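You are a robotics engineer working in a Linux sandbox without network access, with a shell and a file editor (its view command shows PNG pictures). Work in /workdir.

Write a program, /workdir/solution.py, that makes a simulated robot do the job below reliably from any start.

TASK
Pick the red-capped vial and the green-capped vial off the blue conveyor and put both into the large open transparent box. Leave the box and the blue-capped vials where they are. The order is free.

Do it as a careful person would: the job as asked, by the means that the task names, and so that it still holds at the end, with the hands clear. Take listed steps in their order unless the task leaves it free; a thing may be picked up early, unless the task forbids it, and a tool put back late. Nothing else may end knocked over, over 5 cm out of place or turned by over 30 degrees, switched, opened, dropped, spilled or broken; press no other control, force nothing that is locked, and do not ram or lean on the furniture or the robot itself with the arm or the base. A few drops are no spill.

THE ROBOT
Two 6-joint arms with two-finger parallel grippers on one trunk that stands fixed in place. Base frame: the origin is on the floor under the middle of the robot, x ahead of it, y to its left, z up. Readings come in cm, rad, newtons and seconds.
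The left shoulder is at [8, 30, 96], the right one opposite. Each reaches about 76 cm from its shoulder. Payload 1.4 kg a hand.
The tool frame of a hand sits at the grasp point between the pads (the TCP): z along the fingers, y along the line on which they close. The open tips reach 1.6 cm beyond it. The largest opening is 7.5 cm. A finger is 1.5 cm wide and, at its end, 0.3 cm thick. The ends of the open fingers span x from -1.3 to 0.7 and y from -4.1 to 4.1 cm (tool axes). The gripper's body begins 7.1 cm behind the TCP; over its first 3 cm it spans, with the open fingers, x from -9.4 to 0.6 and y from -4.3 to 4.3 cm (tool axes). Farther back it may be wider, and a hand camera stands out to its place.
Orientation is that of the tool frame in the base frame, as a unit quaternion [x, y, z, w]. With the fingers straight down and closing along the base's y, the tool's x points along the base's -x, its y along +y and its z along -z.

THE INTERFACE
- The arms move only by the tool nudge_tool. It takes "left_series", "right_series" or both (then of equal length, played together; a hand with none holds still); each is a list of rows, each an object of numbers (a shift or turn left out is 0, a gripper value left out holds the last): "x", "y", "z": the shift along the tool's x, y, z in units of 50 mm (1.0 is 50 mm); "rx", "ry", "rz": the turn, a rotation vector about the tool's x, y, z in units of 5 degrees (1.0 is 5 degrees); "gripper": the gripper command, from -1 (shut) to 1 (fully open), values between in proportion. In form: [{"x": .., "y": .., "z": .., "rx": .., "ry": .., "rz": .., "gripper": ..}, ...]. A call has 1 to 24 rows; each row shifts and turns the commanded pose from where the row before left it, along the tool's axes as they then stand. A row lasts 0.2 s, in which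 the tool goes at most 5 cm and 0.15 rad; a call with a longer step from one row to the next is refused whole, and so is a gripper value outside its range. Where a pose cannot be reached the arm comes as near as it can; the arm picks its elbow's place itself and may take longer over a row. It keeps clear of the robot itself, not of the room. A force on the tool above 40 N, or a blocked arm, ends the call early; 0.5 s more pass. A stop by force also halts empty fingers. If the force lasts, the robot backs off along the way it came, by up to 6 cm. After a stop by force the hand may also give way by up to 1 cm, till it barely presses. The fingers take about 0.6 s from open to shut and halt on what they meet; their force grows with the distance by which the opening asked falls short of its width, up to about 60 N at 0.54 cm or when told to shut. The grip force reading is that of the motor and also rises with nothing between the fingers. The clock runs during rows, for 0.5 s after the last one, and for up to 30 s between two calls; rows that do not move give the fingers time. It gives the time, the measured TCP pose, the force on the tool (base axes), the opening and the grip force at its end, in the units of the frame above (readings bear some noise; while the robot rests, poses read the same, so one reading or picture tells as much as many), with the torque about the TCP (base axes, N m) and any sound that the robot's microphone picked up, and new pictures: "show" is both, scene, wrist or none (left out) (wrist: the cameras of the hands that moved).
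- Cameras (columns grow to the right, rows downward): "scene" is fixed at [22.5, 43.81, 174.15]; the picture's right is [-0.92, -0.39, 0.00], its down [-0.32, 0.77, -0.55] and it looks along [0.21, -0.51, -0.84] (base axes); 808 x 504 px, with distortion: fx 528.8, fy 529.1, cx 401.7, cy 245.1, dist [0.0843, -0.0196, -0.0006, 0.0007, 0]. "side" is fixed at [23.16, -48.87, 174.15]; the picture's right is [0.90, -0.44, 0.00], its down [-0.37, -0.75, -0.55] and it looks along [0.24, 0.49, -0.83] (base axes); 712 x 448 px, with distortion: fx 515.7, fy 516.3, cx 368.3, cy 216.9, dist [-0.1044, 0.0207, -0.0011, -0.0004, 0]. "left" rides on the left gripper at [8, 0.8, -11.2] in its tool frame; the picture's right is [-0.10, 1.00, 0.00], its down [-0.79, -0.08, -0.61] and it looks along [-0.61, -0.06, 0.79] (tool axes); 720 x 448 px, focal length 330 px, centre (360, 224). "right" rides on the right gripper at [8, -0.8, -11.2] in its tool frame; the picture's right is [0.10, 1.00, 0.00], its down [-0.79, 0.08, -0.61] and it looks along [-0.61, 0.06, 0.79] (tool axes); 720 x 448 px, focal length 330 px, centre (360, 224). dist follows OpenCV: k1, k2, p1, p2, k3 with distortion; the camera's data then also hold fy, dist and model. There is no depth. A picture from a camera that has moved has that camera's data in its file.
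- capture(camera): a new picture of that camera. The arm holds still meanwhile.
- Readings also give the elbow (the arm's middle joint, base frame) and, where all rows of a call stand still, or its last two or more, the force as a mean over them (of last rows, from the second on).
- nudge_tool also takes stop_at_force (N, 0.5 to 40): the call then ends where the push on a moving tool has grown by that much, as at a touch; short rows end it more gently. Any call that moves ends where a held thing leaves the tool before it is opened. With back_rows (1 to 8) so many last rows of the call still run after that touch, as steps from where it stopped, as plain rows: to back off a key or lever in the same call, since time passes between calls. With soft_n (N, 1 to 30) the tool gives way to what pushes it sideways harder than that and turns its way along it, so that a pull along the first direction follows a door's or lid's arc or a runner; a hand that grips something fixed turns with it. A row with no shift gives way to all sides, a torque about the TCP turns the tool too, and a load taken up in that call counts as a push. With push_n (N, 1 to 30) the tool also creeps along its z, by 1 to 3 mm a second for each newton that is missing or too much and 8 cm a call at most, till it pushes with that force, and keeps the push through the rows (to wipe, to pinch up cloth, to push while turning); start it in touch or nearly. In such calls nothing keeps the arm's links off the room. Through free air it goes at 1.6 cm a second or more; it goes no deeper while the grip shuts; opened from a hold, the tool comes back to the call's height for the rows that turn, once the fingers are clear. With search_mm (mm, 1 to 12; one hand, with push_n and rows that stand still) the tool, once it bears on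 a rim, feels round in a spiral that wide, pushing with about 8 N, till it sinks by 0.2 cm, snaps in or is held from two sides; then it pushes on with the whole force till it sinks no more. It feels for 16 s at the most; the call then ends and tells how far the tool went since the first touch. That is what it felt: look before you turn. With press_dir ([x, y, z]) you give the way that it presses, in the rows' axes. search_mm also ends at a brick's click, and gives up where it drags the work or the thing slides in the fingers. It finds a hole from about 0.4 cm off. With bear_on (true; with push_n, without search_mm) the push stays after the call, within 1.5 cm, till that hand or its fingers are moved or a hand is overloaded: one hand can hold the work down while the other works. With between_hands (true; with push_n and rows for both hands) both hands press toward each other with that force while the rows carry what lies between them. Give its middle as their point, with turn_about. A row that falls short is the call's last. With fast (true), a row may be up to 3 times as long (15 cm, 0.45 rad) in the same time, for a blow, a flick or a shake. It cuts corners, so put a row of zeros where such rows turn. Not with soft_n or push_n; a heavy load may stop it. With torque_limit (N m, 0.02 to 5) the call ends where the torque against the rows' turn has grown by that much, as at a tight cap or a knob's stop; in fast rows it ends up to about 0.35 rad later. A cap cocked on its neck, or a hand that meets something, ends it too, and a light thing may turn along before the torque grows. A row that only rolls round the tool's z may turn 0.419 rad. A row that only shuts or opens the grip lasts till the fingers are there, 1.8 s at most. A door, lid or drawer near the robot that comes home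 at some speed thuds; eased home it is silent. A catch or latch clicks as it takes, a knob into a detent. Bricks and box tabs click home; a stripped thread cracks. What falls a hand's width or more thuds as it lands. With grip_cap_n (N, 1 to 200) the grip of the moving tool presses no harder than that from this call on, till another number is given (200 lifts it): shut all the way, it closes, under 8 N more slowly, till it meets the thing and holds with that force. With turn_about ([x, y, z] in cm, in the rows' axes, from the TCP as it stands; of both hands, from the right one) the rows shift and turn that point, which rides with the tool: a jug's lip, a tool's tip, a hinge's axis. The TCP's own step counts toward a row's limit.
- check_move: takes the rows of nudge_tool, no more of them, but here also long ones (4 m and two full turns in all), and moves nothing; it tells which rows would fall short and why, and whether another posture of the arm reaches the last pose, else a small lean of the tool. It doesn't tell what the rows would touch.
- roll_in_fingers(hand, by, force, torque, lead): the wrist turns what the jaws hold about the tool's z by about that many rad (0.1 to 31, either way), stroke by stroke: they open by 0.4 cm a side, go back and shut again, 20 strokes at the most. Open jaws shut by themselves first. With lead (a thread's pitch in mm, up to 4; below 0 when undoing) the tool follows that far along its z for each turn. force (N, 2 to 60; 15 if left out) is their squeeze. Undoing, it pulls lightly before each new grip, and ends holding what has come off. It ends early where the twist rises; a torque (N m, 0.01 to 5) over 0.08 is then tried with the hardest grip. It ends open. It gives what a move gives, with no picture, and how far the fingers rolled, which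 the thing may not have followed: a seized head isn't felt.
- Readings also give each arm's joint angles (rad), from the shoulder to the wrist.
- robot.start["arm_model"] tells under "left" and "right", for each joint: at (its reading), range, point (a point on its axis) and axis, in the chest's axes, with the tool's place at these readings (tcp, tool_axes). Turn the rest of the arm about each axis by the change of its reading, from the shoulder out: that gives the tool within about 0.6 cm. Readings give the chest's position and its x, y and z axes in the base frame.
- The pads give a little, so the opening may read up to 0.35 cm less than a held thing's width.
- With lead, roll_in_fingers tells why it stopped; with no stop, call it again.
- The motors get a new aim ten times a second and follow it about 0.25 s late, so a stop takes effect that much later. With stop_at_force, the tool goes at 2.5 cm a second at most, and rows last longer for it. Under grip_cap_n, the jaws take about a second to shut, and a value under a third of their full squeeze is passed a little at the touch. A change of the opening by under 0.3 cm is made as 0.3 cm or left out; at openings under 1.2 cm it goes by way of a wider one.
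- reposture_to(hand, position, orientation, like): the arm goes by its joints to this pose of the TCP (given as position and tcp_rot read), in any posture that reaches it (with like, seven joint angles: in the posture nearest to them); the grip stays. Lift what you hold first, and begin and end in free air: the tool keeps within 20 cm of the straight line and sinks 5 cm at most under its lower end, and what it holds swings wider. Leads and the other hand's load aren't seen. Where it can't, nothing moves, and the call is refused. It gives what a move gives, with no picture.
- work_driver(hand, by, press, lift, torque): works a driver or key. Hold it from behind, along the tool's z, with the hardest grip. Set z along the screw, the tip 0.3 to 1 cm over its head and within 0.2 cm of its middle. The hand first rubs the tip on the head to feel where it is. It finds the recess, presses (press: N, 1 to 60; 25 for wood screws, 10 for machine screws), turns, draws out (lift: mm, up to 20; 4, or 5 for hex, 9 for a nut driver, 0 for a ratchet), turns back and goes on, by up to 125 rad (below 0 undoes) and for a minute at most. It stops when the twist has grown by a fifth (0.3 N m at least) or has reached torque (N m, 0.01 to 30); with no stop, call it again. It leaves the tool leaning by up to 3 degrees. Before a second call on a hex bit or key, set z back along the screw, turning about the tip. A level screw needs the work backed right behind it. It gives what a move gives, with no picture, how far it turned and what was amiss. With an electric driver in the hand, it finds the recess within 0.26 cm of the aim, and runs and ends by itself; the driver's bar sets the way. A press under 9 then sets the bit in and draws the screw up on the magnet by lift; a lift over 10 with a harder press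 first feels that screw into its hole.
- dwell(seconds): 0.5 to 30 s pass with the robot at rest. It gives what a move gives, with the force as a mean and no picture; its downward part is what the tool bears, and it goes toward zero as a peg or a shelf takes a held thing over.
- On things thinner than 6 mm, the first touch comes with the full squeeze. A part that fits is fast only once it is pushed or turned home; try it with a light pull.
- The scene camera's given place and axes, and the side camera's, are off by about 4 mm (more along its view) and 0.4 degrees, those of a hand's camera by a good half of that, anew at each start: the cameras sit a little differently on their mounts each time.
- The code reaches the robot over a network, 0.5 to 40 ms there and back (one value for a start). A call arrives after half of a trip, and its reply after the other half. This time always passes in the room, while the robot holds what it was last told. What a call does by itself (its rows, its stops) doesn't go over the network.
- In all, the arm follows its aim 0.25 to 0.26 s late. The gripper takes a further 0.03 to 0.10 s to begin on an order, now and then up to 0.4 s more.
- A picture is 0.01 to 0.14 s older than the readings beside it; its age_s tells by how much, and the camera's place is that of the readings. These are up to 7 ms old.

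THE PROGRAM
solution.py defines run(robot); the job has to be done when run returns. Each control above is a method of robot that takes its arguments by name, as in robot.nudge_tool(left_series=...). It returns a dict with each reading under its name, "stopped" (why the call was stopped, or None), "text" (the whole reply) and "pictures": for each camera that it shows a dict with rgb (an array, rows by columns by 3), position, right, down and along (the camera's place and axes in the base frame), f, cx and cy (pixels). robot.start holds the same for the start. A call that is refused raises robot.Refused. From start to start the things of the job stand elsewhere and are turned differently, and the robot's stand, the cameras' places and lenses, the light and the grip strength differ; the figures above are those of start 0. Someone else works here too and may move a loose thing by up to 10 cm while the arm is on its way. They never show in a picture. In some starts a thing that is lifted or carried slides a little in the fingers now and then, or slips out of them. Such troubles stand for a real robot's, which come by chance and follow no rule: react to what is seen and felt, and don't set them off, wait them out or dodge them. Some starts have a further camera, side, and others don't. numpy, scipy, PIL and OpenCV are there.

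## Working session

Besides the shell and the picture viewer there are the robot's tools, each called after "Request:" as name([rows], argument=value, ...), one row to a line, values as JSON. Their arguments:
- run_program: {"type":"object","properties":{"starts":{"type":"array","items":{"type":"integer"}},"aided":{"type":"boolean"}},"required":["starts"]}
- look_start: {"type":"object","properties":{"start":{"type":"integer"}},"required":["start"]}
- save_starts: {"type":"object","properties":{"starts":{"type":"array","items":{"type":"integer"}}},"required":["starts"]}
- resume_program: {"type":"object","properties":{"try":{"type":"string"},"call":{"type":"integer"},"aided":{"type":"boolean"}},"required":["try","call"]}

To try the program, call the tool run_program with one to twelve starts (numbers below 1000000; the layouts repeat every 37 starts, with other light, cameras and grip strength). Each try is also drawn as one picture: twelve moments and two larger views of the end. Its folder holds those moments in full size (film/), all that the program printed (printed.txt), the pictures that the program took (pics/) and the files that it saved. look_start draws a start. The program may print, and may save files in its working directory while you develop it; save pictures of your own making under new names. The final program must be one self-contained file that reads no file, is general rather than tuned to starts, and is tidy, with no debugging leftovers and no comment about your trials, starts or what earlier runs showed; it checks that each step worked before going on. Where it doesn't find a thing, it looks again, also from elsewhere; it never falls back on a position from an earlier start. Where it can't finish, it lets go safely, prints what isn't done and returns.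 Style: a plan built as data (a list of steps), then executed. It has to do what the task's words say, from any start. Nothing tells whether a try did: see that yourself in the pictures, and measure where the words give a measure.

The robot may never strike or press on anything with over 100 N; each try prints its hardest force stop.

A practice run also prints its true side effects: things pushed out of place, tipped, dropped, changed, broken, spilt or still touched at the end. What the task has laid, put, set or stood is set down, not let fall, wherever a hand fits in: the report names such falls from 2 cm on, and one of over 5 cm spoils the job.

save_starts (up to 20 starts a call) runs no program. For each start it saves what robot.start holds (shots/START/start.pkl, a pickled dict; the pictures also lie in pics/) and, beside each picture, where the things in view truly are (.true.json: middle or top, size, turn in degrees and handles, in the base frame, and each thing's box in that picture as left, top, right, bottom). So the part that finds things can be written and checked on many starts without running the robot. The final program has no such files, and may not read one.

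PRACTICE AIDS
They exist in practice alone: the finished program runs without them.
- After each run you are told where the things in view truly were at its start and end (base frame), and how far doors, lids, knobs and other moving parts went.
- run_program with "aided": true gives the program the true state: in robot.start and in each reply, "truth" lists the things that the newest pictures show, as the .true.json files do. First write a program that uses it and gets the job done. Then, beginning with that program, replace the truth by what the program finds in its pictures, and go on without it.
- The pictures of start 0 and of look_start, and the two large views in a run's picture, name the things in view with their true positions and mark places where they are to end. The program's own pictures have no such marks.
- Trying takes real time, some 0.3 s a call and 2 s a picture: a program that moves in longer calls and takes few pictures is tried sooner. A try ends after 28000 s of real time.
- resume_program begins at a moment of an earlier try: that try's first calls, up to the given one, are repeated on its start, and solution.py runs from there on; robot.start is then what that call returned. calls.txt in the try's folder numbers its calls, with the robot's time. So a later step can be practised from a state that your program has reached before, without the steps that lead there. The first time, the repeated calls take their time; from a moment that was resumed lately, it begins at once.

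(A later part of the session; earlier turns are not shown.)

```bash
cd /workdir && cat src/c_world.py src/d_arm.py
```

```text
# ---------------------------------------------------------------- the map

@dataclass(frozen=True)
class Vial:
    """The middle of a vial's cap, and the direction from its foot to its cap."""
    cap: np.ndarray
    axis: np.ndarray

    @property
    def foot(self):
        return self.cap - CAP_UP * self.axis

    @property
    def middle(self):
        return self.foot + VIAL_HEIGHT / 2 * self.axis

    @property
    def standing(self):
        return self.axis[2] > 0.7

    def distance(self, points):
        offset = points - self.middle
        along = offset @ self.axis
        radial = np.sqrt(np.maximum(np.sum(offset ** 2, axis=-1) - along ** 2, 0))
        return outside(radial - VIAL_RADIUS, np.abs(along) - VIAL_HEIGHT / 2)


def outside(one, other):
    """The distance from a solid, given the distances from it in two directions at right angles."""
    return np.hypot(np.maximum(one, 0), np.maximum(other, 0)) + np.minimum(np.maximum(one, other), 0)


def outside_box(box, points):
    """How far the points lie outside the box's footprint."""
    return outside(*np.moveaxis(np.abs(box.local(points)) - BOX_HALF, -1, 0))


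class World:
    """What is known of the things on the belt, in the scene camera's measure."""

    def __init__(self):
        self.blues = np.zeros((0, 3))
        self.vials = {}
        self.box = None

    def marks(self):
        """The caps by which a camera can find its pose, and their colours."""
        standing = {colour: vial for colour, vial in self.vials.items() if vial.standing}
        return (np.vstack([self.blues] + [vial.cap for vial in standing.values()]),
                ["blue"] * len(self.blues) + list(standing))

    def place_of(self, name):
        if name == "box":
            return self.box and self.box.origin
        return self.vials[name].cap[:2] if name in self.vials else None

    def agrees_with(self, earlier):
        """Whether the box and the vials are still about where an earlier map has them."""
        corners = earlier.box.world(BOX_HALF * [[1, 1], [1, -1], [-1, 1], [-1, -1]])
        return (np.abs(outside_box(self.box, corners)).max() < 0.6
                and all(np.linalg.norm(vial.foot - self.vials[colour].foot) < 0.6 for colour, vial in earlier.vials.items()))

    def in_box(self, colour):
        return (self.box is not None and colour in self.vials
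                and outside_box(self.box, self.vials[colour].middle) < -BOX_WALL)

    def ground(self, points):
        """The height of what a thing at these points would rest on."""
        return BELT_Z + (BOX_FLOOR * (outside_box(self.box, points) < 0) if self.box else 0.0)

    def clearance(self, points, without=None):
        """The distance of the points from the box's walls and from all vials but one."""
        wall = np.abs(outside_box(self.box, points) + BOX_WALL / 2) - BOX_WALL / 2
        gap = outside(wall, points[..., 2] - BELT_Z - BOX_HEIGHT)
        low = points[..., 2] < BELT_Z + VIAL_HEIGHT + 2.5
        if len(self.blues):
            aside = cKDTree(self.blues[:, :2]).query(points[low][:, :2])[0]
            gap[low] = np.minimum(gap[low], outside(aside - VIAL_RADIUS - 0.2, points[low][:, 2] - BELT_Z - VIAL_HEIGHT - 0.2))
        for colour, vial in self.vials.items():
            if colour != without:
                gap[low] = np.minimum(gap[low], vial.distance(points[low]))
        return gap

    def note_blues(self, view):
        """Add the blue vials of a view from above that are not on the map yet."""
        others = [point for colour in COLOURS for point in standing_caps(view, colour)]
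        for point in standing_caps(view, "blue"):
            known = np.vstack([self.blues] + others)
            if np.linalg.norm(known - point, axis=1).min(initial=9) > 1.3:
                self.blues = np.vstack([self.blues, point])

    def note_box(self, views):
        """Follow the box; tells whether it showed clearly."""
        needed = 0.5 + 0.1 * len(views)
        box, score = fit_box(views, self.box) if self.box else (None, 0.0)
        if score < needed:
            found, found_score = search_box(views, self.has_room)
            if found_score > score + 0.15:
                box, score = found, found_score
        if score >= needed:
            self.box = box
        return score >= needed

    def has_room(self, box):
        return outside_box(box, self.blues).min(initial=9) > -0.3

    def confirm_vial(self, colour, views):
        """Tells whether a vial shows where the map has it, and refines its place."""
        known = self.vials[colour]
        sightings = cap_sightings(views, colour, known.cap)
        if sightings:
            self.settle_vial(colour, known.cap, known.axis, sightings, 0.25)
        return bool(sightings)

    def settle_vial(self, colour, place, axis, sightings, spread):
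        standing = axis[2] > 0.7
        place = at_height(place[:2], self.ground(place) + (CAP_UP if standing else VIAL_RADIUS))
        axis = UP if standing else lying_axis([view for view, _, _ in sightings], place)
        self.vials[colour] = Vial(triangulate(place, spread, axis, sightings), axis)

    def note_vial(self, colour, views):
        """Follow a vial, wherever it has got to; tells whether it showed."""
        known = self.vials.get(colour)
        guesses = [] if known is None else [(known.cap, known.axis, 0.25, 0.4)]
        for view, (axis, height) in itertools.product(views, ((UP, CAP_UP), (UP * 0, VIAL_RADIUS))):
            for blob in view.blobs(colour):
                place = view.onto(blob[:2], BELT_Z + height)
                if (np.linalg.norm(place[:2] - WORK_MIDDLE) < WORK_RADIUS - 15 and view.rays(blob[:2])[2] < -0.2
                        and max(amid_belt(other, place[None])[0] for other in views) > 0.1):
                    guesses.append((place, axis, 1.0, 0.1 * axis[2]))
        best, best_score = None, 0.5
        for place, axis, spread, bonus in guesses:
            sightings = cap_sightings(views, colour, place)
            score = bonus + sum(weight for _, _, weight in sightings)
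            if sightings and score > best_score:
                best, best_score = (place, axis, sightings, spread), score
        if best:
            self.settle_vial(colour, *best)
        return best is not None


def cap_sightings(views, colour, place):
    """(view, blob, weight) for each view that shows a cap at this place. Shade makes a cap's blob smaller."""
    sightings = []
    for view in views:
        blobs = view.blobs(colour)
        if len(blobs) and view.depth(place) > 4:
            gaps = np.linalg.norm(blobs[:, :2] - view.project(place), axis=1) / view.scale(place)
            sizes = np.log(blobs[:, 2] / view.cap_area(place))
            weights = np.exp(-0.5 * (gaps / 0.55) ** 2 - 0.5 * (sizes / np.where(sizes > 0, 0.5, 0.75)) ** 2)
            weights *= np.minimum(blobs[:, 3] / 0.2, 1)
            if weights.max() > 0.2:
                sightings.append((view, blobs[weights.argmax()], weights.max() * (2 if view.close else 1)))
    return sightings


def triangulate(place, spread, axis, sightings):
    """The cap's middle that agrees best with its sightings and with a guess of its place."""
    information = np.diag(1 / np.array([spread, spread, 0.12]) ** 2)
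    total = information @ place
    for view, blob, _ in sightings:
        ray = view.rays(blob[:2])
        point, across, along = view.place + ray * np.linalg.norm(place - view.place), 0.07 if view.close else 0.2, 50.0
        if view.close and ray[2] < -0.25:
            middle, misfit = fit_cap(view, blob, axis)
            if misfit < 0.03 and np.linalg.norm(middle - place) < 1.5:
                point, across, along = middle, 0.04, 0.025 * view.depth(middle)
        weight = np.eye(3) / across ** 2 + np.outer(ray, ray) * (1 / along ** 2 - 1 / across ** 2)
        information, total = information + weight, total + weight @ point
    return np.linalg.solve(information, total)


def lying_axis(views, cap):
    """The direction of a lying vial: its body is a streak without belt colour that leads to its cap."""
    angles = np.arange(0, 2 * np.pi, 0.1)
    axes = at_height(np.c_[np.cos(angles), np.sin(angles)], 0.0)
    body = cap - axes[:, None] * np.linspace(0.8, 3.3, 12)[:, None]
    aside = np.cross(UP, axes)[:, None]
    score = 0
    for view in views:
        inner, one, other = (np.mean([view.sample(view.blueness, body + aside * offset).mean(axis=1) for offset in offsets], axis=0)
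                             for offsets in ((-0.5, 0, 0.5), (1.4, 1.9), (-1.4, -1.9)))
        score = score + (2 if view.close else 1) * (0.5 * (one + other) - inner)
    return axes[np.argmax(ndimage.gaussian_filter1d(score, 1.5, mode="wrap"))]


# ---------------------------------------------------------------- the arms

def hand_axes(heading, tilt, lean=0.0):
    """Tool axes with the fingers tilted from straight down towards a heading, then leant sideways."""
    angles = np.stack(np.broadcast_arrays(heading, lean, np.pi - tilt), axis=-1)
    return Rotation.from_euler("ZXY", angles).as_matrix()


def hand_points(side, opening):
    """Points on the parts of a hand that come near the work, in tool axes: (fingers, camera with stalk)."""
    fingers = [(0.6, y, -6.4) for y in np.linspace(-5, 5, 9)]
    for z in np.linspace(1.55, -6.4, 11):
        back = np.interp(z, [-6.4, -4.5, -2.0, 0.0, 1.55], [-7.5, -4.8, -2.6, -1.35, -0.7])
        thick = np.interp(z, [-5.3, -1.4, 1.55], [2.4, 0.62, 0.3])
        fingers += [(x, sign * (opening / 2 + y), z) for x in np.linspace(back, 0.7, 3)
                    for y in (0, thick) for sign in (1, -1)]
    middle = np.array([8.7, 0.87 if side == "left" else -0.87, -12.15])
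    cube = np.array(list(itertools.product((-1.15, 0, 1.15), repeat=3))) @ turn([0, -0.657, 0]).T
    stalk = np.linspace(middle, [-1.0, 0, -13.0], 9)
    camera = np.vstack([middle + cube] + [stalk + [0, y, 0.65] for y in (-0.6, 0.6)])
    return np.array(fingers), camera


def carried(points, places, axes):
    """Points given in tool axes, for a tool at each of these poses."""
    return points @ np.swapaxes(axes, -1, -2) + places[..., None, :]


class Reach:
    """Which poses an arm can take, from the lengths and ranges in its model."""

    def __init__(self, start, side):
        model = start["arm_model"][side]
        points = np.array(model["point"]) + start["chest position"]
        pivot, shoulder, elbow, wrist, swing, roll = points[[0, 1, 3, 4, 5, 6]]
        tcp, tool = np.array(model["tcp"]) + start["chest position"], np.array(model["tool_axes"]).T
        knuckle = roll + tool[:, 2] * ((swing - roll) @ tool[:, 2])
        self.pivot = pivot[:2]
        self.shoulder = np.array([np.linalg.norm(shoulder[:2] - pivot[:2]), shoulder[2]])
        self.knuckle = tool.T @ (knuckle - tcp)
        self.upper, self.fore, self.palm = np.linalg.norm([elbow - shoulder, wrist - elbow, knuckle - wrist], axis=1)
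        bend = np.arccos(unit(wrist - elbow) @ unit(knuckle - wrist))
        self.most_bend = bend + model["range"][4][1] - model["at"][4]

    def heading(self, point):
        return np.arctan2(*(point[:2] - self.pivot)[::-1])

    def slack(self, places, axes):
        """About how many cm these poses are inside the arm's limits."""
        knuckle, fingers = places + axes @ self.knuckle, axes[..., 2]
        offset = knuckle[..., :2] - self.pivot
        pointing = np.stack([np.sum(fingers[..., :2] * unit(offset), axis=-1), fingers[..., 2]], axis=-1)
        wrist = np.stack([np.linalg.norm(offset, axis=-1), knuckle[..., 2]], axis=-1) - self.palm * unit(pointing) - self.shoulder
        span = np.linalg.norm(wrist, axis=-1)
        forearm = np.arctan2(wrist[..., 0], wrist[..., 1]) + np.arccos(
            np.clip((self.fore ** 2 + span ** 2 - self.upper ** 2) / (2 * self.fore * span), -1, 1))
        bend = np.arctan2(pointing[..., 0], pointing[..., 1]) % (2 * np.pi) - forearm
        return np.min([self.upper + self.fore - span, 10 * (self.most_bend - bend),
                       10 * (np.linalg.norm(pointing, axis=-1) - 0.3)], axis=0)


class Hand:
    """One arm. Its poses are true ones: the readings, put right by what its camera has seen."""

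    def __init__(self, robot, side):
        self.robot, self.side, self.reply = robot, side, robot.start
        self.reach = Reach(robot.start, side)
        self.shift, self.twist = np.zeros(3), np.eye(3)
        self.doubt = np.diag([0.9] * 3 + [0.06] * 3) ** 2
        self.home = self.read()[0]
        self.held = None

    def read(self):
        return (np.array(self.reply[f"{self.side}_position"]),
                Rotation.from_quat(self.reply[f"{self.side}_tcp_rot"]).as_matrix())

    def pose(self):
        place, axes = self.read()
        return place + self.shift, axes @ self.twist

    @property
    def width(self):
        return self.reply[f"{self.side}_width"]

    @property
    def holds(self):
        return 1.0 < self.width < 2.0

    def slack(self, places, axes):
        return self.reach.slack(places - self.shift, axes @ self.twist.T)

    def within_reach(self, place, axes, slack=LEAST_SLACK):
        """These axes, tilted further just as far as the place needs."""
        tilted = axes @ turn(np.outer(np.arange(0, 0.9, 0.005), [0, -1, 0]))
        slacks = self.slack(place, tilted)
        return tilted[np.argmax(slacks >= min(slack, slacks.max()))]

    def above(self, place, axes, margin=2.5):
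        """The pose over a place at which the hand and what it holds pass the box's rim by a margin."""
        points = np.vstack(hand_points(self.side, self.width))
        if self.held:
            points = np.vstack([points] + [end + VIAL_RADIUS * np.array([[1, 0, 0], [-1, 0, 0], [0, 0, 1], [0, 0, -1]])
                                           * (1 - abs(self.held.axis) ** 2) for end in (self.held.foot, self.held.cap)])
        for _ in range(4):
            place = at_height(place[:2], BELT_Z + BOX_HEIGHT + margin - (points @ axes[2]).min())
            axes = self.within_reach(place, axes)
        return place, axes

    def lookout(self, point):
        """A pose from which the hand's camera has a good view of a point on the belt."""
        heading, distance = self.reach.heading(point), np.linalg.norm(point[:2] - self.reach.pivot)
        place = self.reach.pivot + np.clip(distance - 12, 34, 56) * np.array([np.cos(heading), np.sin(heading)])
        return self.above(place, hand_axes(heading, TILTS[0]), 4.0)

    def play(self, rows, **options):
        for first in range(0, len(rows), 24):
            self.reply = self.robot.nudge_tool(**{f"{self.side}_series": rows[first:first + 24]}, **options)
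            if self.reply["stopped"]:
                raise Setback(f"the {self.side} hand was stopped: {self.reply['stopped']}")

    def follow(self, poses, step, **options):
        """Shift and turn the hand's aim as these poses lead from one to the next."""
        rows = []
        for (start, start_axes), (end, end_axes) in zip(poses, poses[1:]):
            rotation = self.twist @ turn_between(start_axes, end_axes)
            count = int(max(np.linalg.norm(end - start) / step, np.linalg.norm(rotation) / 0.08)) + 1
            for index in range(count):
                axes = start_axes @ self.twist.T @ turn(rotation * index / count)
                values = np.r_[axes.T @ (end - start) / 5, np.degrees(rotation) / 5] / count
                rows.append(dict(zip(("x", "y", "z", "rx", "ry", "rz"), values.tolist())))
        self.play(rows, **options)

    def move(self, place, axes, step=2.5, **options):
        """Go to a pose in a straight line, tilting where the reach asks for it."""
        start, start_axes = self.pose()
        rotation = turn_between(start_axes, axes)
        count = int(max(np.linalg.norm(place - start) / step, np.linalg.norm(rotation) / 0.08)) + 1
        poses = [(start, start_axes)]
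        for share in np.arange(1, count + 1) / count:
            point = start + share * (place - start)
            poses.append((point, self.within_reach(point, start_axes @ turn(share * rotation), 0.8 * LEAST_SLACK)))
        growth = min(np.linalg.norm(place - start) + 20 * np.linalg.norm(rotation), 30)
        self.doubt = self.doubt + np.diag([0.04 + 0.008 * growth] * 3 + [0.003 + 0.0008 * growth] * 3) ** 2
        self.follow(poses, step, **options)

    def gap_to(self, place):
        """The way to a place: ahead along the arm, to its left, and up."""
        return (place - self.pose()[0]) @ turn(self.reach.heading(place) * UP)

    def settle(self, place, axes, within):
        """Work off what the joints' friction leaves of a move, in small steps and without pressing on a hindrance."""
        axes = self.within_reach(place, axes, 0.8 * LEAST_SLACK)
        wound = np.zeros(3)
        for _ in range(16):
            now, now_axes = self.pose()
            gap, rotation = self.gap_to(place), turn_between(now_axes, axes)
            off, askew = np.abs(gap) > within, np.linalg.norm(rotation) > 0.05
            if not off.any() and not askew:
                break
            limit = np.maximum(SMALL_STEP, 0.4 * np.abs(gap))
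            step = turn(self.reach.heading(place) * UP) @ np.clip(gap * off, -limit, limit)
            if wound @ step > 2.6 * np.linalg.norm(step):
                break
            self.follow([(now, now_axes), (now + step, now_axes @ turn(0.5 * askew * rotation))], 0.3)
            wound += now + step - self.pose()[0]

    def creep(self, place, axes, within):
        """Go slowly to a pose among the things on the belt, the last bit in small steps."""
        now, now_axes = self.pose()
        way = place - now + UP * np.clip(now[2] - place[2], 0, 1.1 - within[2])
        if np.linalg.norm(way) > 0.5:
            self.move(now + way, axes, step=0.4)
        self.settle(place, axes, within)

    def rise(self, margin=2.5):
        """Go straight up until clear of everything on the belt."""
        now, axes = self.pose()
        place, axes = self.above(now, axes, margin)
        if place[2] > now[2] + 0.3:
            self.move(place, axes, step=1.0)
            self.settle(place, axes, ROUGHLY)

    def travel(self, place, axes, margin=2.5):
        self.rise(margin)
        self.move(place, axes)
        self.settle(place, axes, ROUGHLY)

    def open_to(self, opening):
        self.play([{"gripper": 2 * opening / FULL_OPENING - 1}] + [{"x": 0.0}])

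    def shut(self):
        self.play([{"gripper": -1.0}] + [{"x": 0.0}] * 3, grip_cap_n=GRIP_FORCE)

    def look(self, world):
        """The hand camera's view, its pose put right by the caps on the map."""
        self.play([{"x": 0.0}], show="wrist")
        view = View(self.reply["pictures"][self.side], close=True)
        place, axes = self.read()
        error = np.r_[self.shift, axes @ Rotation.from_matrix(self.twist).as_rotvec()]
        error, self.doubt, _ = align(view, place, *world.marks(), error, self.doubt)
        self.shift, self.twist = error[:3], turn(axes.T @ error[3:])
        return view.corrected(error, place)
```

```bash
cd /workdir && cat src/e_plan.py src/f_job.py; cat dev_suffix.py build.py ed.py
```

```text
# ---------------------------------------------------------------- choosing grips and places

@dataclass(frozen=True)
class Stance:
    """A pose of a hand at the work, with the opening of its fingers and the room left round it."""
    place: np.ndarray
    axes: np.ndarray
    opening: float
    room: float
    cost: float


def crowding(room):
    """The cost of leaving so many cm between the hand and something else."""
    return 8 * np.maximum(1.1 - room, 0) ** 2 + 30 * np.maximum(0.2 - room, 0)


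def rate(world, hand, places, axes, opening, colour):
    """The room that these poses leave, and their cost for lack of room and of reach."""
    fingers, camera = (carried(points, places, axes) for points in hand_points(hand.side, opening))
    room = np.minimum(world.clearance(fingers, colour).min(axis=1), world.clearance(camera, colour).min(axis=1) - 0.2)
    lowest = camera[..., 2].min(axis=1)
    cost = crowding(room) + 2 * np.maximum(RAIL_Z + 0.8 - lowest, 0) ** 2 + 20 * np.maximum(BELT_Z + 0.6 - lowest, 0)
    return room, cost + 0.5 * np.maximum(2 - hand.slack(places, axes), 0) ** 2


def best_for_each_tilt(stances):
    best = {}
    for tilt, stance in stances:
        if tilt not in best or stance.cost < best[tilt].cost:
            best[tilt] = stance
    return best


def choices(*values):
    return (array.ravel() for array in np.meshgrid(*values, indexing="ij"))


def grips(world, hand, colour):
    """The best way to take a vial, for each tilt of the fingers."""
    vial = world.vials[colour]
    swerve, tilt, lean, lift = choices(np.radians(np.arange(-75, 76, 7.5)), TILTS,
                                       np.radians([0, -10, 10, -20, 20]), [0, 0.35, 0.7])
    axes = hand_axes(hand.reach.heading(vial.cap) + swerve, tilt, lean)
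    places = grip_places(world, hand, vial, axes) + np.outer(lift, UP)
    cost = 0.5 * swerve ** 2 + 12 * lean ** 2 + 3 * lift
    keep = hand.slack(places, axes) > LEAST_SLACK
    places, axes, tilt, cost = places[keep], axes[keep], tilt[keep], cost[keep]
    stances = []
    for opening in (2.3, 2.9, 3.8) if keep.any() else ():
        room, total = rate(world, hand, places, axes, opening, colour)
        play = vial.distance(carried(hand_points(hand.side, opening)[0], places, axes)).min(axis=1)
        total += cost + crowding(play + 0.25)
        stances += [(t, Stance(*row)) for t, *row in zip(tilt, places, axes, itertools.repeat(opening), room, total)]
    return best_for_each_tilt(stances)


def grip_places(world, hand, vial, axes):
    """Where the TCP goes for the pads to meet a vial, with the fingertips just above the rails."""
    tips = carried(hand_points(hand.side, 2.9)[0] - PAD_MIDDLE, np.zeros(3), axes)[..., 2].min(axis=-1)
    height = vial.foot[2] + RAIL_Z - BELT_Z + 0.2 - tips
    return vial.foot + np.multiply.outer(height - vial.foot[2], UP) - axes @ PAD_MIDDLE


def in_tool_axes(vial, place, axes):
    """A vial as it will sit between the pads of a tool at this pose."""
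    flat = np.array([1.0, 0.0, 1.0])
    return Vial(axes.T @ (vial.cap - place) * flat, unit(axes.T @ vial.axis * flat))


def resting_places(held, spots, axes):
    """Where the TCP goes for a held vial to come just down to the box's floor at these spots."""
    upright = np.abs((axes @ held.axis)[..., 2])
    height = BELT_Z + BOX_FLOOR + VIAL_HEIGHT / 2 * upright + VIAL_RADIUS * np.sqrt(np.maximum(1 - upright ** 2, 0))
    return np.concatenate([spots, height[..., None]], axis=-1) - axes @ held.middle


def set_down(world, hand, colour, held):
    """The best way to stand a held vial in the box; None if the arm does not reach."""
    upright_tilt = np.arctan2(-held.axis[0], -held.axis[2])
    u, v, swerve, skew = choices(np.arange(-5.5, 5.6, 1.0), np.arange(-3.0, 3.1, 1.0),
                                 np.radians(np.arange(-60, 61, 12)), np.radians([0, -5, 5, -10, 10]))
    spots = world.box.world(np.c_[u, v])
    axes = hand_axes(hand.reach.heading(world.box.origin) + swerve, upright_tilt + skew)
    places = resting_places(held, spots, axes)
    keep = hand.slack(places, axes) > LEAST_SLACK
    if not keep.any():
        return None
    spots, places, axes, swerve, skew = spots[keep], places[keep], axes[keep], swerve[keep], skew[keep]
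    room, cost = rate(world, hand, places, axes, RELEASE_OPENING, colour)
    around = world.clearance(at_height(spots, BELT_Z + 2), colour) - VIAL_RADIUS
    cost += crowding(around - 0.6) + 0.5 * swerve ** 2 + 60 * skew ** 2 - 0.1 * np.minimum(room, 2)
    best = cost.argmin()
    return Stance(places[best], axes[best], RELEASE_OPENING, min(room[best], around[best]), cost[best])


def transfer(world, hand, colour):
    """The best pair of a grip and a set-down for a vial with this hand; None if there is none."""
    best, best_cost = None, np.inf
    for grip in sorted(grips(world, hand, colour).values(), key=lambda stance: stance.cost):
        if grip.cost - 0.2 >= best_cost - 0.1:
            break
        down = set_down(world, hand, colour, in_tool_axes(world.vials[colour], grip.place, grip.axes))
        if down is not None and grip.cost + down.cost < best_cost:
            best, best_cost = (grip, down), grip.cost + down.cost
    return best



def best_order(world, hands, colours):
    """The cheapest way to deal with these vials, as a list of (hand, colour)."""
    orders = []
    for order in itertools.permutations(sorted(colours)):
        future, moves, total = copy.deepcopy(world), [], 0.0
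        for colour in order:
            options = [(choice[0].cost + choice[1].cost + crossing(hand, choice), hand, *choice)
                       for hand in hands if (choice := transfer(future, hand, colour))]
            if not options:
                total += 1000
                continue
            cost, hand, grip, down = min(options, key=lambda option: option[0])
            held = in_tool_axes(future.vials[colour], grip.place, grip.axes)
            future.vials[colour] = Vial(down.place + down.axes @ held.cap, down.axes @ held.axis)
            moves.append((hand, colour))
            total += cost
        orders.append((total, moves))
        if total < 1.0:
            break
    return min(orders, key=lambda order: order[0])[1]


def crossing(hand, stances):
    """The cost of working near the other hand's home."""
    return 0.02 * max(0, *(-np.sign(hand.home[1]) * stance.place[1] - 8 for stance in stances)) ** 2


# ---------------------------------------------------------------- the job

class Job:
    """The steps of the job. Each raises Setback if it does not have its result."""

    def __init__(self, robot):
        self.robot, self.world = robot, World()
        self.hands = {side: Hand(robot, side) for side in SIDES}
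        self.side_error = None
        self.stance = None

    # ---- looking

    def overview(self):
        """The views of the fixed cameras, the side camera's brought in line with the scene camera's."""
        views = [View(self.robot.capture(camera="scene")["pictures"]["scene"])]
        self.world.note_blues(views[0])
        if "side" in self.robot.start["pictures"]:
            side = View(self.robot.capture(camera="side")["pictures"]["side"])
            if self.side_error is None and len(self.world.blues):
                error, _, matched = align(side, side.place, *self.world.marks(), np.zeros(6), np.diag([0.8] * 3 + [0.011] * 3) ** 2)
                self.side_error = error if matched >= 5 else None
            if self.side_error is not None:
                views.append(side.corrected(self.side_error, side.place))
                self.world.note_blues(views[1])
        return views

    def inspect(self, hand=None, held=None):
        """Bring the map up to date with the fixed cameras and a hand's; gives the names of what showed."""
        views = self.overview()
        if hand:
            views.append(hand.look(self.world))
        seen = {"box"} if self.world.note_box(views) else set()
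        return seen | {colour for colour in COLOURS if colour != held and self.world.note_vial(colour, views)}

    def find(self, names, hands, held=None):
        """Look for things from one place after another until all of them have shown."""
        missing = set(names)
        for hand in hands:
            inward = -np.sign(hand.home[1])
            known = [self.world.place_of(name) for name in names if self.world.place_of(name) is not None]
            for point in known + [np.array([x, hand.home[1] + inward * y]) for x, y in SEARCH_POINTS]:
                if point[1] * inward < 12:
                    self.take_over(hand)
                    hand.travel(*hand.lookout(point), 4.0)
                    missing -= self.inspect(hand, held)
                    if not missing:
                        return
        raise Setback(f"not found: {', '.join(sorted(missing))}")

    # ---- making room

    def park(self, hand):
        if np.linalg.norm(hand.read()[0][:2] - hand.home[:2]) > 3:
            hand.travel(*hand.above(hand.home, hand_axes(hand.reach.heading(hand.home), TILTS[0]), 4.0))

    def take_over(self, hand):
        for other in self.hands.values():
            if other is not hand:
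                self.park(other)

    # ---- the steps

    def survey(self):
        missing = {"box", *COLOURS} - self.inspect()
        if missing:
            self.find(missing, self.hands.values())

    def approach(self, hand, colour):
        """Bring the hand over the vial, following it and the box if they are moved meanwhile."""
        self.find({"box", colour}, [hand])
        for _ in range(4):
            choice = transfer(self.world, hand, colour)
            if choice is None:
                raise Setback(f"the {hand.side} hand cannot take the {colour} vial")
            self.stance, before = choice[0], copy.deepcopy(self.world)
            hand.open_to(self.stance.opening)
            hand.travel(*hand.above(self.stance.place, self.stance.axes))
            if "box" not in self.inspect(hand):
                self.find({"box"}, [hand])
            elif self.world.agrees_with(before):
                return
        raise Setback(f"the {colour} vial or the box did not keep its place")

    def descend(self, hand, colour):
        """Lower the open fingers round the vial in stages, aiming anew after each."""
        first, misses = self.world.vials[colour], 0
        offset = self.stance.place - first.cap
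        for height, within in ((4.6, IN_LINE), (2.8, IN_LINE), (1.3, IN_LINE), (0.0, EXACTLY)):
            hand.creep(self.world.vials[colour].cap + offset + height * UP, self.stance.axes, within)
            view = hand.look(self.world)
            if self.world.confirm_vial(colour, [view]):
                misses = 0
            elif not self.world.note_vial(colour, self.overview() + [view]) and view.shows(first.cap, 1.0):
                misses += 1     # the box's rim can hide the cap at one height, but not at two
            if misses > 1 or np.linalg.norm(self.world.vials[colour].cap - first.cap) > 1.0:
                raise Setback(f"the {colour} vial is not where it was")
        aim = self.world.vials[colour].cap + offset
        hand.settle(aim, self.stance.axes, (0.45, 0.15, 0.4))
        ahead, aside, up = hand.gap_to(aim)
        if abs(ahead) > 0.6 or abs(aside) > 0.35 or not -0.5 < up < 1.0:
            raise Setback(f"the fingers did not get round the {colour} vial")

    def grip(self, hand, colour):
        held = in_tool_axes(self.world.vials[colour], *hand.pose())
        hand.shut()
        if not hand.holds:
            raise Setback(f"the fingers did not close on the {colour} vial")
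        hand.held = held
        del self.world.vials[colour]

    def check_hold(self, hand, colour):
        """Make sure that the vial is in the fingers, and note how it sits there."""
        view = hand.look(self.world)
        if not hand.holds:
            hand.held = None
            raise Setback(f"the {colour} vial is no longer in the fingers")
        place, axes = hand.pose()
        for _, blob, _ in cap_sightings([view], colour, place + axes @ hand.held.cap):
            ray, origin = axes.T @ view.rays(blob[:2]), axes.T @ (view.place - place)
            slide = np.linalg.lstsq(np.c_[hand.held.axis, -ray], origin - hand.held.cap, rcond=None)[0][0]
            hand.held = Vial(hand.held.cap + slide * hand.held.axis, hand.held.axis)

    def lift(self, hand, colour):
        place, axes = hand.pose()
        hand.creep(place + 1.5 * UP, axes, IN_LINE)
        self.check_hold(hand, colour)
        hand.rise(CARRY_MARGIN)
        self.check_hold(hand, colour)

    def carry(self, hand, colour):
        """Bring the vial over its place in the box, following the box if it is moved meanwhile."""
        for _ in range(4):
            self.stance, before = set_down(self.world, hand, colour, hand.held), copy.deepcopy(self.world)
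            if self.stance is None:
                raise Setback(f"the {hand.side} hand does not reach into the box")
            hand.travel(*hand.above(self.stance.place, self.stance.axes, CARRY_MARGIN), CARRY_MARGIN)
            self.check_hold(hand, colour)
            if "box" not in self.inspect(hand, colour):
                self.find({"box"}, [hand], colour)
            elif self.world.agrees_with(before):
                return
        raise Setback("the box did not keep its place")

    def lower(self, hand, colour):
        """Lower the vial in stages until it is on the box's floor."""
        self.stance = set_down(self.world, hand, colour, hand.held)
        axes = self.stance.axes
        spot = (self.stance.place + axes @ hand.held.middle)[:2]
        for height in (5.0, 3.0, 1.2):
            hand.creep(resting_places(hand.held, spot, axes) + height * UP, axes, IN_LINE)
            self.check_hold(hand, colour)
        place = resting_places(hand.held, spot, axes)
        hand.creep(place - 0.15 * UP, axes, (0.5, 0.3, 0.25))
        if hand.pose()[0][2] > place[2] + 0.6:
            raise Setback(f"the {colour} vial did not get down to the box's floor")

    def release(self, hand, colour):
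        place, axes = hand.pose()
        self.world.vials[colour] = Vial(place + axes @ hand.held.cap, axes @ hand.held.axis)
        hand.open_to(RELEASE_OPENING)
        hand.held = None
        for height in (1.5, 3.0):
            hand.creep(place + height * UP, axes, IN_LINE)
        hand.rise()
        self.find({"box", colour}, [hand])
        if not self.world.in_box(colour):
            raise Setback(f"the {colour} vial is not in the box")

    def withdraw(self):
        for hand in self.hands.values():
            self.park(hand)

    def verify(self):
        self.survey()
        if self.undone():
            raise Setback("a vial is outside the box")

    # ---- the plan

    def undone(self):
        return [colour for colour in COLOURS if not self.world.in_box(colour)]

    def plan(self):
        """The steps that are left to do, as (step, arguments)."""
        steps = []
        for hand, colour in best_order(self.world, self.hands.values(), self.undone()):
            steps += [(step, (hand, colour)) for step in
                      (self.approach, self.descend, self.grip, self.lift, self.carry, self.lower, self.release)]
        return steps + [(self.withdraw, ()), (self.verify, ())]

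    def back_off(self):
        """Let go safely and bring the hands clear."""
        for hand in self.hands.values():
            if hand.read()[0][2] > BELT_Z + 0.3 or hand.held:
                hand.open_to(RELEASE_OPENING)
                hand.held = None
                hand.rise()
                self.park(hand)


def run(robot):
    job = Job(robot)
    for _ in range(ATTEMPTS):
        try:
            job.survey()
            for step, arguments in job.plan():
                step(*arguments)
            print("Both vials are in the box.")
            return
        except (Setback, robot.Refused) as setback:
            print(f"Setback: {setback}.")
            job.back_off()
    print(f"Not done: {' and '.join(job.undone())} vial not put into the box.")


# ======================= DEV ONLY =======================
import pickle, time, traceback
np.set_printoptions(linewidth=220, suppress=True, precision=2)
_LOG, _TRUTH, _N = [], {}, [0]
NO_SIDE = False
#OPTIONS

import builtins
_TRACE = open('trace.txt', 'w')
def print(*a, **k):
    builtins.print(*a, file=_TRACE, flush=True)
    if a and str(a[0]).startswith(('Setback', 'Not done', 'Both', 'Traceback')): builtins.print(*a)

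class _Robot:
    def __init__(self, robot):
        self._r, self.start, self.Refused = robot, robot.start, robot.Refused
        if NO_SIDE:
            self.start = dict(self.start); self.start['pictures'] = {k: v for k, v in self.start['pictures'].items() if k != 'side'}
        self._note('start', {}, self.start)
    def _note(self, name, kw, rep):
        rep2 = dict(rep)
        if rep.get('pictures'):
            rep2['pictures'] = {k: dict(p, rgb=cv2.imencode('.png', p['rgb'])[1]) for k, p in rep['pictures'].items()}
        _LOG.append((name, kw, rep2))
        for t in rep.get('truth') or []:
            if 'centre' in t: _TRUTH[t['name'].split('-')[0].split(' ')[-1]] = t
    def __getattr__(self, name):
        def call(**kw):
            rep = getattr(self._r, name)(**kw); _N[0] += 1
            self._note(name, kw, rep)
            if 'out of reach' in rep.get('text', '') or rep.get('stopped'): print('   !!', _N[0], rep.get('stopped'), [l for l in rep['text'].split('\n') if 'reach' in l or 'clear' in l])
            return rep
        return call

def _desc(s):
    if s is None: return 'None'
    e = Rotation.from_matrix(s.axes).as_euler('ZXY', degrees=True)
    return '%s h%.0f t%.0f l%.0f o%.1f room %.2f c %.2f' % (s.place, e[0], (180 - e[2]) % 360, e[1], s.opening, s.room, s.cost)

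def _wrap(owner, name, after, before=None):
    get = (lambda: globals()[name]) if owner is None else (lambda: getattr(owner, name))
    old = get()
    def new(*a, **k):
        if before: before(*a, **k)
        t0 = time.process_time(); r = old(*a, **k); after(r, time.process_time() - t0, *a, **k); return r
    new.__name__ = name
    if owner is None: globals()[name] = new
    else: setattr(owner, name, new)

_M = [0]
def _a_align(r, dt, *a): _M[0] = r[2]
_wrap(None, 'align', _a_align)
def _a_look(r, dt, h, w):
    print('   look #%d %s at %s n=%d shift %s twist %s sd %s w %.2f F %s %.1fs' % (_N[0], h.side[0], h.pose()[0], _M[0], h.shift, np.degrees(Rotation.from_matrix(h.twist).as_rotvec()), np.sqrt(np.diag(h.doubt))[:3], h.width, h.reply[h.side + '_force'], dt))
    _LOG.append(('state', _N[0], dict(side=h.side, shift=h.shift.copy(), twist=h.twist.copy(), doubt=h.doubt.copy(), blues=w.blues.copy(), vials={c: (v.cap, v.axis) for c, v in w.vials.items()}, box=w.box and (w.box.x, w.box.y, w.box.yaw), held=h.held and (h.held.cap, h.held.axis))))
_wrap(Hand, 'look', _a_look)
_S = [0]
def _a_settle(r, dt, h, place, axes, within):
    g = h.gap_to(place); zs = [e[2][h.side + '_position'][2] + h.shift[2] - place[2] for e in [e for e in _LOG if e[0] != 'state'][_S[0]:] if h.side + '_position' in e[2]]
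    if np.any(abs(g) > within) or within[2] < 0.5: print('   settle #%d %s %s z %s' % (_N[0], 'LEFT' if np.any(abs(g) > within) else 'ok', g, np.array(zs)))
_wrap(Hand, 'settle', _a_settle, lambda *a: _S.__setitem__(0, _N[0]))
def _a_vial(r, dt, w, c, views):
    v = w.vials.get(c); t = _TRUTH.get(c)
    print('   vial %s %s %s seen %d/%d %s' % (c, v and v.cap, v and ('' if v.standing else v.axis), r, len(views), '' if t is None or v is None else 'true %s tilt %s d %s' % (t['centre'], t['tilt'], v.middle[:2] - t['centre'][:2])))
_wrap(World, 'note_vial', _a_vial); _wrap(World, 'confirm_vial', _a_vial)
def _a_box(r, dt, w, views):
    t = _TRUTH.get('box')
    print('   box %s %s scores %s %s %.1fs' % (r, w.box and '%s %.1f' % (w.box.origin, np.degrees(w.box.yaw) % 180), w.box and [round(float(box_score([v], w.box)), 2) for v in views], '' if t is None or w.box is None else 'd %s %.1f' % (w.box.origin - t['centre'][:2], (np.degrees(w.box.yaw) - t['yaw'] + 90) % 180 - 90), dt))
_wrap(World, 'note_box', _a_box)
_wrap(None, 'best_order', lambda r, dt, *a: print('ORDER', [(h.side, c) for h, c in r], '%.1fs' % dt))
_wrap(Job, 'check_hold', lambda r, dt, j, h, c: print('   hold', h.held.cap, h.held.axis, 'foot', h.pose()[0] + h.pose()[1] @ h.held.foot, _TRUTH.get(c, {}).get('foot_top_z'), _TRUTH.get(c, {}).get('tilt'), 'gf', h.reply[h.side + '_gripper_force']))
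for _s in ('survey', 'approach', 'descend', 'grip', 'lift', 'carry', 'lower', 'release', 'withdraw', 'verify', 'back_off'):
    _wrap(Job, _s, (lambda s: lambda r, dt, j, *a: print('  stance', _desc(j.stance)) if s in ('approach', 'lower') else None)(_s),
          (lambda s: lambda j, *a: print(s.upper(), '#%d' % _N[0], *[getattr(x, 'side', x) for x in a]))(_s))

_run = run
def run(robot):
    try:
        _run(_Robot(robot))
    except Exception:
        print(traceback.format_exc()); raise
    finally:
        pickle.dump(_LOG, open('log.pkl', 'wb'))
import sys,glob
src=''.join(open(f).read() for f in sorted(glob.glob('/workdir/src/*.py')))
if 'final' not in sys.argv:
    src+=open('/workdir/dev_suffix.py').read().replace('#OPTIONS','\n'.join(a for a in sys.argv[1:] if '=' in a))
open('/workdir/solution.py','w').write(src)
compile(src,'solution.py','exec')
print(len(src.splitlines()),'lines')
def sub(f,a,b,count=1):
    p=f if '/' in f or f.endswith('.py') else __import__('glob').glob(f'/workdir/src/{f}_*.py')[0]
    s=open(p).read()
    assert s.count(a)>=1,('missing',f,a)
    assert count!=1 or s.count(a)==1,('ambiguous',f,a)
    open(p,'w').write(s.replace(a,b))
def between(f,a,b,new):
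    p=__import__('glob').glob(f'/workdir/src/{f}_*.py')[0]
    s=open(p).read(); assert s.count(a)==1,(a,s.count(a)); i=s.index(a); j=s.index(b,i+len(a)) if b else len(s)
    open(p,'w').write(s[:i]+new+s[j:])
```

```bash
cd /workdir && ls runs | tail -20 && cat runs/007_start1/trace.txt | cut -c1-210
```

```text
003_start0
004_start0
005_start0
006_start1
006_start2
006_start3
006_start4
006_start5
006_start6
007_start1
007_start10
007_start11
007_start15
007_start3
007_start7
007_start8
007_start9
SURVEY #0
   box True [66.75 -9.21] 132.7 scores [0.98, 0.39] d [-0.25  0.79] 0.7 4.5s
   vial red [61.75  3.1  93.03]  seen 1/2 true [61.9, 2.3, 91.4] tilt 0 d [-0.15  0.8 ]
   vial green [ 72.02 -18.93  93.02]  seen 1/2 true [72.1, -19.8, 91.2] tilt 0 d [-0.08  0.87]
ORDER [('right', 'red'), ('right', 'green')] 6.2s
APPROACH #2 right red
   look #8 r at [ 54.94 -13.06 100.15] n=20 shift [-0.38  0.08 -0.93] twist [-0.53  3.04 -2.07] sd [0.07 0.08 0.07] w 7.51 F [2.1, -0.1, 2.4] 0.8s
   box True [66.8  -9.19] 132.8 scores [0.42, 0.36, 0.83] d [-0.2   0.81] 0.8 0.3s
   vial red [61.79  3.08 93.03]  seen 1/3 true [61.9, 2.3, 91.4] tilt 0 d [-0.11  0.78]
   vial green [ 72.   -19.01  93.04]  seen 1/3 true [72.1, -19.8, 91.2] tilt 0 d [-0.1   0.79]
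   look #15 r at [61.81  2.85 98.4 ] n=24 shift [ 0.02  0.1  -1.73] twist [-0.49  3.4  -2.28] sd [0.05 0.05 0.03] w 3.81 F [3.3, 2.1, 2.3] 0.8s
   box True [66.83 -9.12] 132.2 scores [0.98, 0.11, 0.35] d [-0.17  0.88] 0.2 0.2s
   vial red [61.74  3.13 93.05]  seen 1/3 true [61.9, 2.3, 91.4] tilt 0 d [-0.16  0.83]
   vial green [ 71.98 -19.    93.03]  seen 1/3 true [72.1, -19.8, 91.2] tilt 0 d [-0.12  0.8 ]
  stance [61.43  2.87 92.7 ] h31 t52 l0 o3.8 room 1.39 c 0.00
DESCEND #15 right red
   look #19 r at [61.51  2.84 97.11] n=22 shift [-0.    0.07 -1.75] twist [-0.57  3.44 -2.19] sd [0.04 0.04 0.03] w 3.81 F [1.6, 0.5, -1.6] 0.4s
   vial red [61.7   3.1  93.06]  seen 1/1 true [61.9, 2.3, 91.4] tilt 0 d [-0.2  0.8]
   look #22 r at [61.34  2.8  96.05] n=15 shift [-0.01  0.05 -1.77] twist [-0.5   3.41 -2.17] sd [0.04 0.04 0.03] w 3.81 F [7.6, 3.8, 1.8] 0.4s
   vial red [61.66  3.1  93.04]  seen 1/1 true [61.9, 2.3, 91.4] tilt 0 d [-0.24  0.8 ]
   look #24 r at [61.38  2.87 94.5 ] n=6 shift [-0.    0.02 -1.81] twist [-0.51  3.42 -1.79] sd [0.06 0.06 0.05] w 3.81 F [7.2, 3.9, 2.2] 0.5s
   vial red [61.63  3.08 92.98]  seen 1/1 true [61.9, 2.3, 91.4] tilt 0 d [-0.27  0.78]
   settle #27 ok [ 0.08 -0.06 -0.09] z [0.56 0.46 0.09]
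   look #28 r at [61.26  2.83 92.77] n=4 shift [ 0.04  0.03 -1.79] twist [-0.67  3.35 -2.22] sd [0.07 0.06 0.05] w 3.81 F [4.7, 2.2, -0.6] 0.4s
   vial red [61.61  3.09 92.99]  seen 1/1 true [61.9, 2.3, 91.4] tilt 0 d [-0.29  0.79]
   settle #28 ok [ 0.03 -0.02 -0.13] z [0.13]
GRIP #28 right red
LIFT #29 right red
   look #31 r at [61.26  2.85 93.98] n=6 shift [-0.01  0.07 -1.87] twist [-0.75  3.33 -1.91] sd [0.08 0.06 0.06] w 1.43 F [-0.4, -0.5, -2.2] 0.4s
   hold [-0.41  0.    0.23] [-0.79 -0.   -0.62] foot [61.64  3.09 90.62] [90.8, 94.6] 0 gf 12.9
   look #34 r at [ 61.11   2.77 100.53] n=22 shift [-0.11  0.01 -1.76] twist [-0.58  3.35 -2.23] sd [0.05 0.05 0.04] w 1.43 F [5.2, 2.2, 2.0] 0.5s
   hold [-0.41  0.    0.23] [-0.79 -0.   -0.62] foot [61.51  2.98 97.17] [97.2, 101.0] 0 gf 12.5
CARRY #34 right red
   look #38 r at [ 66.86  -6.23 100.49] n=23 shift [-0.16  0.49 -1.69] twist [-1.    3.26 -1.72] sd [0.04 0.05 0.04] w 1.40 F [-4.8, -0.4, -1.9] 0.4s
   hold [-0.33  0.    0.29] [-0.79 -0.   -0.62] foot [67.4  -5.87 97.06] [97.0, 101.0] 4 gf 11.4
   look #41 r at [ 66.86  -6.21 100.5 ] n=23 shift [-0.16  0.51 -1.69] twist [-0.96  3.29 -1.73] sd [0.03 0.04 0.03] w 1.40 F [-4.5, -1.0, -1.9] 0.4s
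   box True [66.74 -9.18] 132.6 scores [0.53, 0.34, 0.25] d [-0.26  0.82] 0.6 0.2s
   vial green [ 71.97 -19.    93.04]  seen 1/3 true [72.1, -19.8, 91.2] tilt 0 d [-0.13  0.8 ]
LOWER #41 right red
   look #44 r at [67.35 -7.8  98.09] n=21 shift [-0.21  0.51 -1.67] twist [-1.22  3.26 -1.75] sd [0.04 0.04 0.04] w 1.40 F [3.0, 0.6, 1.5] 0.5s
   hold [-0.35  0.    0.28] [-0.79 -0.   -0.62] foot [67.74 -7.53 94.66] [94.7, 98.5] 2 gf 12.0
   look #48 r at [67.53 -7.77 96.13] n=12 shift [-0.24  0.44 -1.68] twist [-1.12  3.24 -1.72] sd [0.04 0.06 0.04] w 1.40 F [6.6, 2.0, 1.0] 0.6s
   hold [-0.33  0.    0.29] [-0.79 -0.   -0.62] foot [67.91 -7.54 92.67] [92.7, 96.6] 1 gf 11.7
   look #50 r at [67.54 -7.78 94.72] n=2 shift [-0.2   0.4  -1.64] twist [-1.12  3.36 -1.58] sd [0.07 0.08 0.06] w 1.40 F [8.9, 1.8, 2.5] 0.2s
   hold [-0.37  0.    0.27] [-0.79 -0.   -0.62] foot [67.89 -7.56 91.3 ] [91.3, 95.1] 1 gf 11.6
   settle #53 ok [-0.09  0.17 -0.25] z [0.46 0.5  0.25]
  stance [67.5  -7.69 93.31] h31 t52 l0 o2.8 room 1.46 c -0.12
RELEASE #53 right red
   look #69 r at [ 55.18 -13.42 101.85] n=18 shift [-0.38  0.07 -1.05] twist [-0.72  2.93 -2.21] sd [0.07 0.09 0.07] w 2.81 F [-6.8, -3.4, -3.3] 0.5s
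   box True [66.74 -9.18] 132.6 scores [0.49, 0.4, 0.91] d [-0.26  0.82] 0.6 0.2s
   vial red [68.27 -7.65 93.42]  seen 1/3 true [68.4, -8.5, 91.8] tilt 0 d [-0.13  0.85]
   vial green [ 72.   -18.95  93.  ]  seen 1/3 true [72.1, -19.8, 91.2] tilt 0 d [-0.1   0.85]
APPROACH #69 right green
   look #73 r at [ 59.77 -20.11 100.6 ] n=18 shift [-0.48  0.62 -1.03] twist [-0.76  3.05 -2.39] sd [0.06 0.06 0.07] w 2.81 F [-6.6, -0.5, -2.8] 0.4s
   box True [66.78 -9.18] 132.4 scores [0.52, 0.39, 0.97] d [-0.22  0.82] 0.4 0.1s
   vial red [68.35 -7.63 93.41]  seen 1/3 true [68.4, -8.5, 91.8] tilt 0 d [-0.05  0.87]
   vial green [ 72.07 -18.95  93.02]  seen 1/3 true [72.1, -19.8, 91.2] tilt 0 d [-0.03  0.85]
   look #78 r at [ 72.35 -19.3  101.04] n=13 shift [ 0.15  0.71 -1.52] twist [-2.14  2.29 -0.13] sd [0.05 0.1  0.06] w 2.38 F [-11.5, 1.5, -3.6] 0.7s
   box True [66.83 -9.11] 131.9 scores [0.96, 0.41, 0.49] d [-0.17  0.89] -0.1 0.3s
   vial red [68.35 -7.61 93.39]  seen 1/3 true [68.4, -8.5, 91.8] tilt 0 d [-0.05  0.89]
   vial green [ 72.06 -18.91  93.03]  seen 1/3 true [72.1, -19.8, 91.2] tilt 0 d [-0.04  0.89]
  stance [ 71.76 -19.24  92.91] h47 t56 l-10 o2.3 room 0.30 c 10.21
DESCEND #78 right green
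   look #82 r at [ 71.58 -19.44  97.96] n=9 shift [-0.08  0.54 -1.5 ] twist [-1.99  2.32 -0.3 ] sd [0.06 0.08 0.06] w 2.38 F [-3.3, -0.5, -1.4] 0.7s
   vial green [ 72.06 -18.94  93.04]  seen 1/1 true [72.1, -19.8, 91.2] tilt 0 d [-0.04  0.86]
   look #85 r at [ 71.59 -19.3   95.41] n=10 shift [-0.1   0.47 -1.49] twist [-2.09  2.43 -0.39] sd [0.05 0.07 0.05] w 2.38 F [6.3, -0.5, 0.7] 0.6s
   vial green [ 72.07 -18.97  93.02]  seen 1/1 true [72.1, -19.8, 91.2] tilt 0 d [-0.03  0.83]
   look #87 r at [ 71.82 -19.34  94.76] n=11 shift [-0.1   0.45 -1.5 ] twist [-2.16  2.42 -0.37] sd [0.04 0.05 0.04] w 2.38 F [6.0, 0.9, 0.7] 0.4s
   vial green [ 72.05 -18.98  92.99]  seen 1/1 true [72.1, -19.8, 91.2] tilt 0 d [-0.05  0.82]
   settle #88 ok [-0.04  0.04 -0.23] z [0.23]
   look #89 r at [ 71.84 -19.39  93.06] n=9 shift [-0.05  0.41 -1.55] twist [-2.18  2.35 -0.4 ] sd [0.05 0.06 0.04] w 2.38 F [9.6, -0.6, 1.2] 0.5s
   vial green [ 72.04 -18.97  93.02]  seen 1/1 true [72.1, -19.8, 91.2] tilt 0 d [-0.06  0.83]
   settle #89 ok [-0.09  0.09 -0.16] z [0.16]
GRIP #89 right green
LIFT #90 right green
   look #93 r at [ 71.66 -19.27  94.96] n=9 shift [-0.06  0.43 -1.54] twist [-2.15  2.3  -0.42] sd [0.05 0.06 0.05] w 1.43 F [4.0, 0.1, 0.9] 0.3s
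   hold [0.15 0.   0.64] [-0.83 -0.   -0.56] foot [ 72.49 -19.43  91.01] [91.0, 94.5] 5 gf 9.8
   look #96 r at [ 71.98 -18.9  100.45] n=20 shift [ 0.05  0.66 -1.56] twist [-2.3   2.32 -0.44] sd [0.04 0.09 0.06] w 1.43 F [-3.9, 0.6, -2.4] 0.6s
   hold [0.16 0.   0.64] [-0.83 -0.   -0.56] foot [ 73.16 -18.7   96.56] [96.4, 100.0] 8 gf 9.3
CARRY #96 right green
   look #99 r at [ 69.3  -11.78 101.18] n=23 shift [-0.04  0.31 -1.71] twist [-1.19  3.18 -1.45] sd [0.04 0.05 0.04] w 1.43 F [1.1, 0.4, 0.7] 0.4s
   hold [0.11 0.   0.61] [-0.83 -0.   -0.56] foot [ 69.83 -11.54  97.23] [97.2, 100.7] 4 gf 9.2
   look #102 r at [ 69.29 -11.77 101.18] n=23 shift [-0.05  0.31 -1.71] twist [-1.19  3.17 -1.45] sd [0.03 0.04 0.03] w 1.43 F [1.9, 0.4, 0.0] 0.3s
   box True [66.74 -9.04] 132.2 scores [0.62, 0.42, 0.25] d [-0.16  0.86] 0.2 0.3s
   vial red [68.32 -7.56 93.42]  seen 1/3 true [68.4, -8.4, 91.8] tilt 0 d [-0.08  0.84]
LOWER #102 right green
   look #105 r at [ 69.33 -11.22  98.28] n=21 shift [-0.06  0.24 -1.73] twist [-1.12  3.28 -1.44] sd [0.04 0.05 0.04] w 1.43 F [7.2, 1.8, 2.2] 0.4s
   hold [0.12 0.   0.62] [-0.83 -0.   -0.56] foot [ 69.64 -11.01  94.28] [94.2, 97.8] 5 gf 9.3
   look #107 r at [ 69.57 -11.11  97.16] n=10 shift [-0.06  0.21 -1.75] twist [-1.09  3.22 -1.39] sd [0.04 0.06 0.04] w 1.43 F [7.5, 2.1, 1.1] 0.5s
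   hold [0.14 0.   0.63] [-0.83 -0.   -0.56] foot [ 69.93 -10.9   93.14] [93.1, 96.7] 5 gf 9.3
   look #109 r at [ 69.44 -11.1   95.31] n=5 shift [-0.03  0.22 -1.74] twist [-1.01  3.31 -1.47] sd [0.06 0.07 0.05] w 1.43 F [9.4, 1.3, 0.6] 0.5s
   hold [0.01 0.   0.54] [-0.83 -0.   -0.56] foot [ 69.8  -10.89  91.45] [91.3, 94.8] 5 gf 9.8
   settle #120 ok [ 0.09 -0.05 -0.18] z [0.99 0.62 0.32 0.32 0.31 0.28 0.29 0.27 0.24 0.27 0.18]
  stance [ 69.45 -11.18  93.83] h31 t56 l0 o2.8 room 1.11 c -0.09
RELEASE #120 right green
   look #133 r at [ 57.9  -14.62 101.68] n=20 shift [-0.44  0.08 -1.25] twist [-0.82  2.83 -2.  ] sd [0.07 0.07 0.1 ] w 2.83 F [-7.0, -2.0, -3.7] 0.5s
   box True [66.73 -9.08] 132.7 scores [0.5, 0.41, 0.88] d [-0.17  0.82] 0.7 0.1s
   vial red [68.23 -7.6  93.36]  seen 1/3 true [68.4, -8.4, 91.8] tilt 0 d [-0.17  0.8 ]
   vial green [ 69.53 -10.5   93.34]  seen 1/3 true [69.7, -11.3, 91.6] tilt 0 d [-0.17  0.8 ]
WITHDRAW #133
VERIFY #134
SURVEY #134
   box True [66.8  -8.99] 131.9 scores [0.75, 0.41] d [-0.1   0.91] -0.1 0.1s
   vial red [68.24 -7.57 93.39]  seen 1/2 true [68.4, -8.4, 91.8] tilt 0 d [-0.16  0.83]
   vial green [ 69.54 -10.46  93.39]  seen 1/2 true [69.7, -11.3, 91.6] tilt 0 d [-0.16  0.84]
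Both vials are in the box.
```

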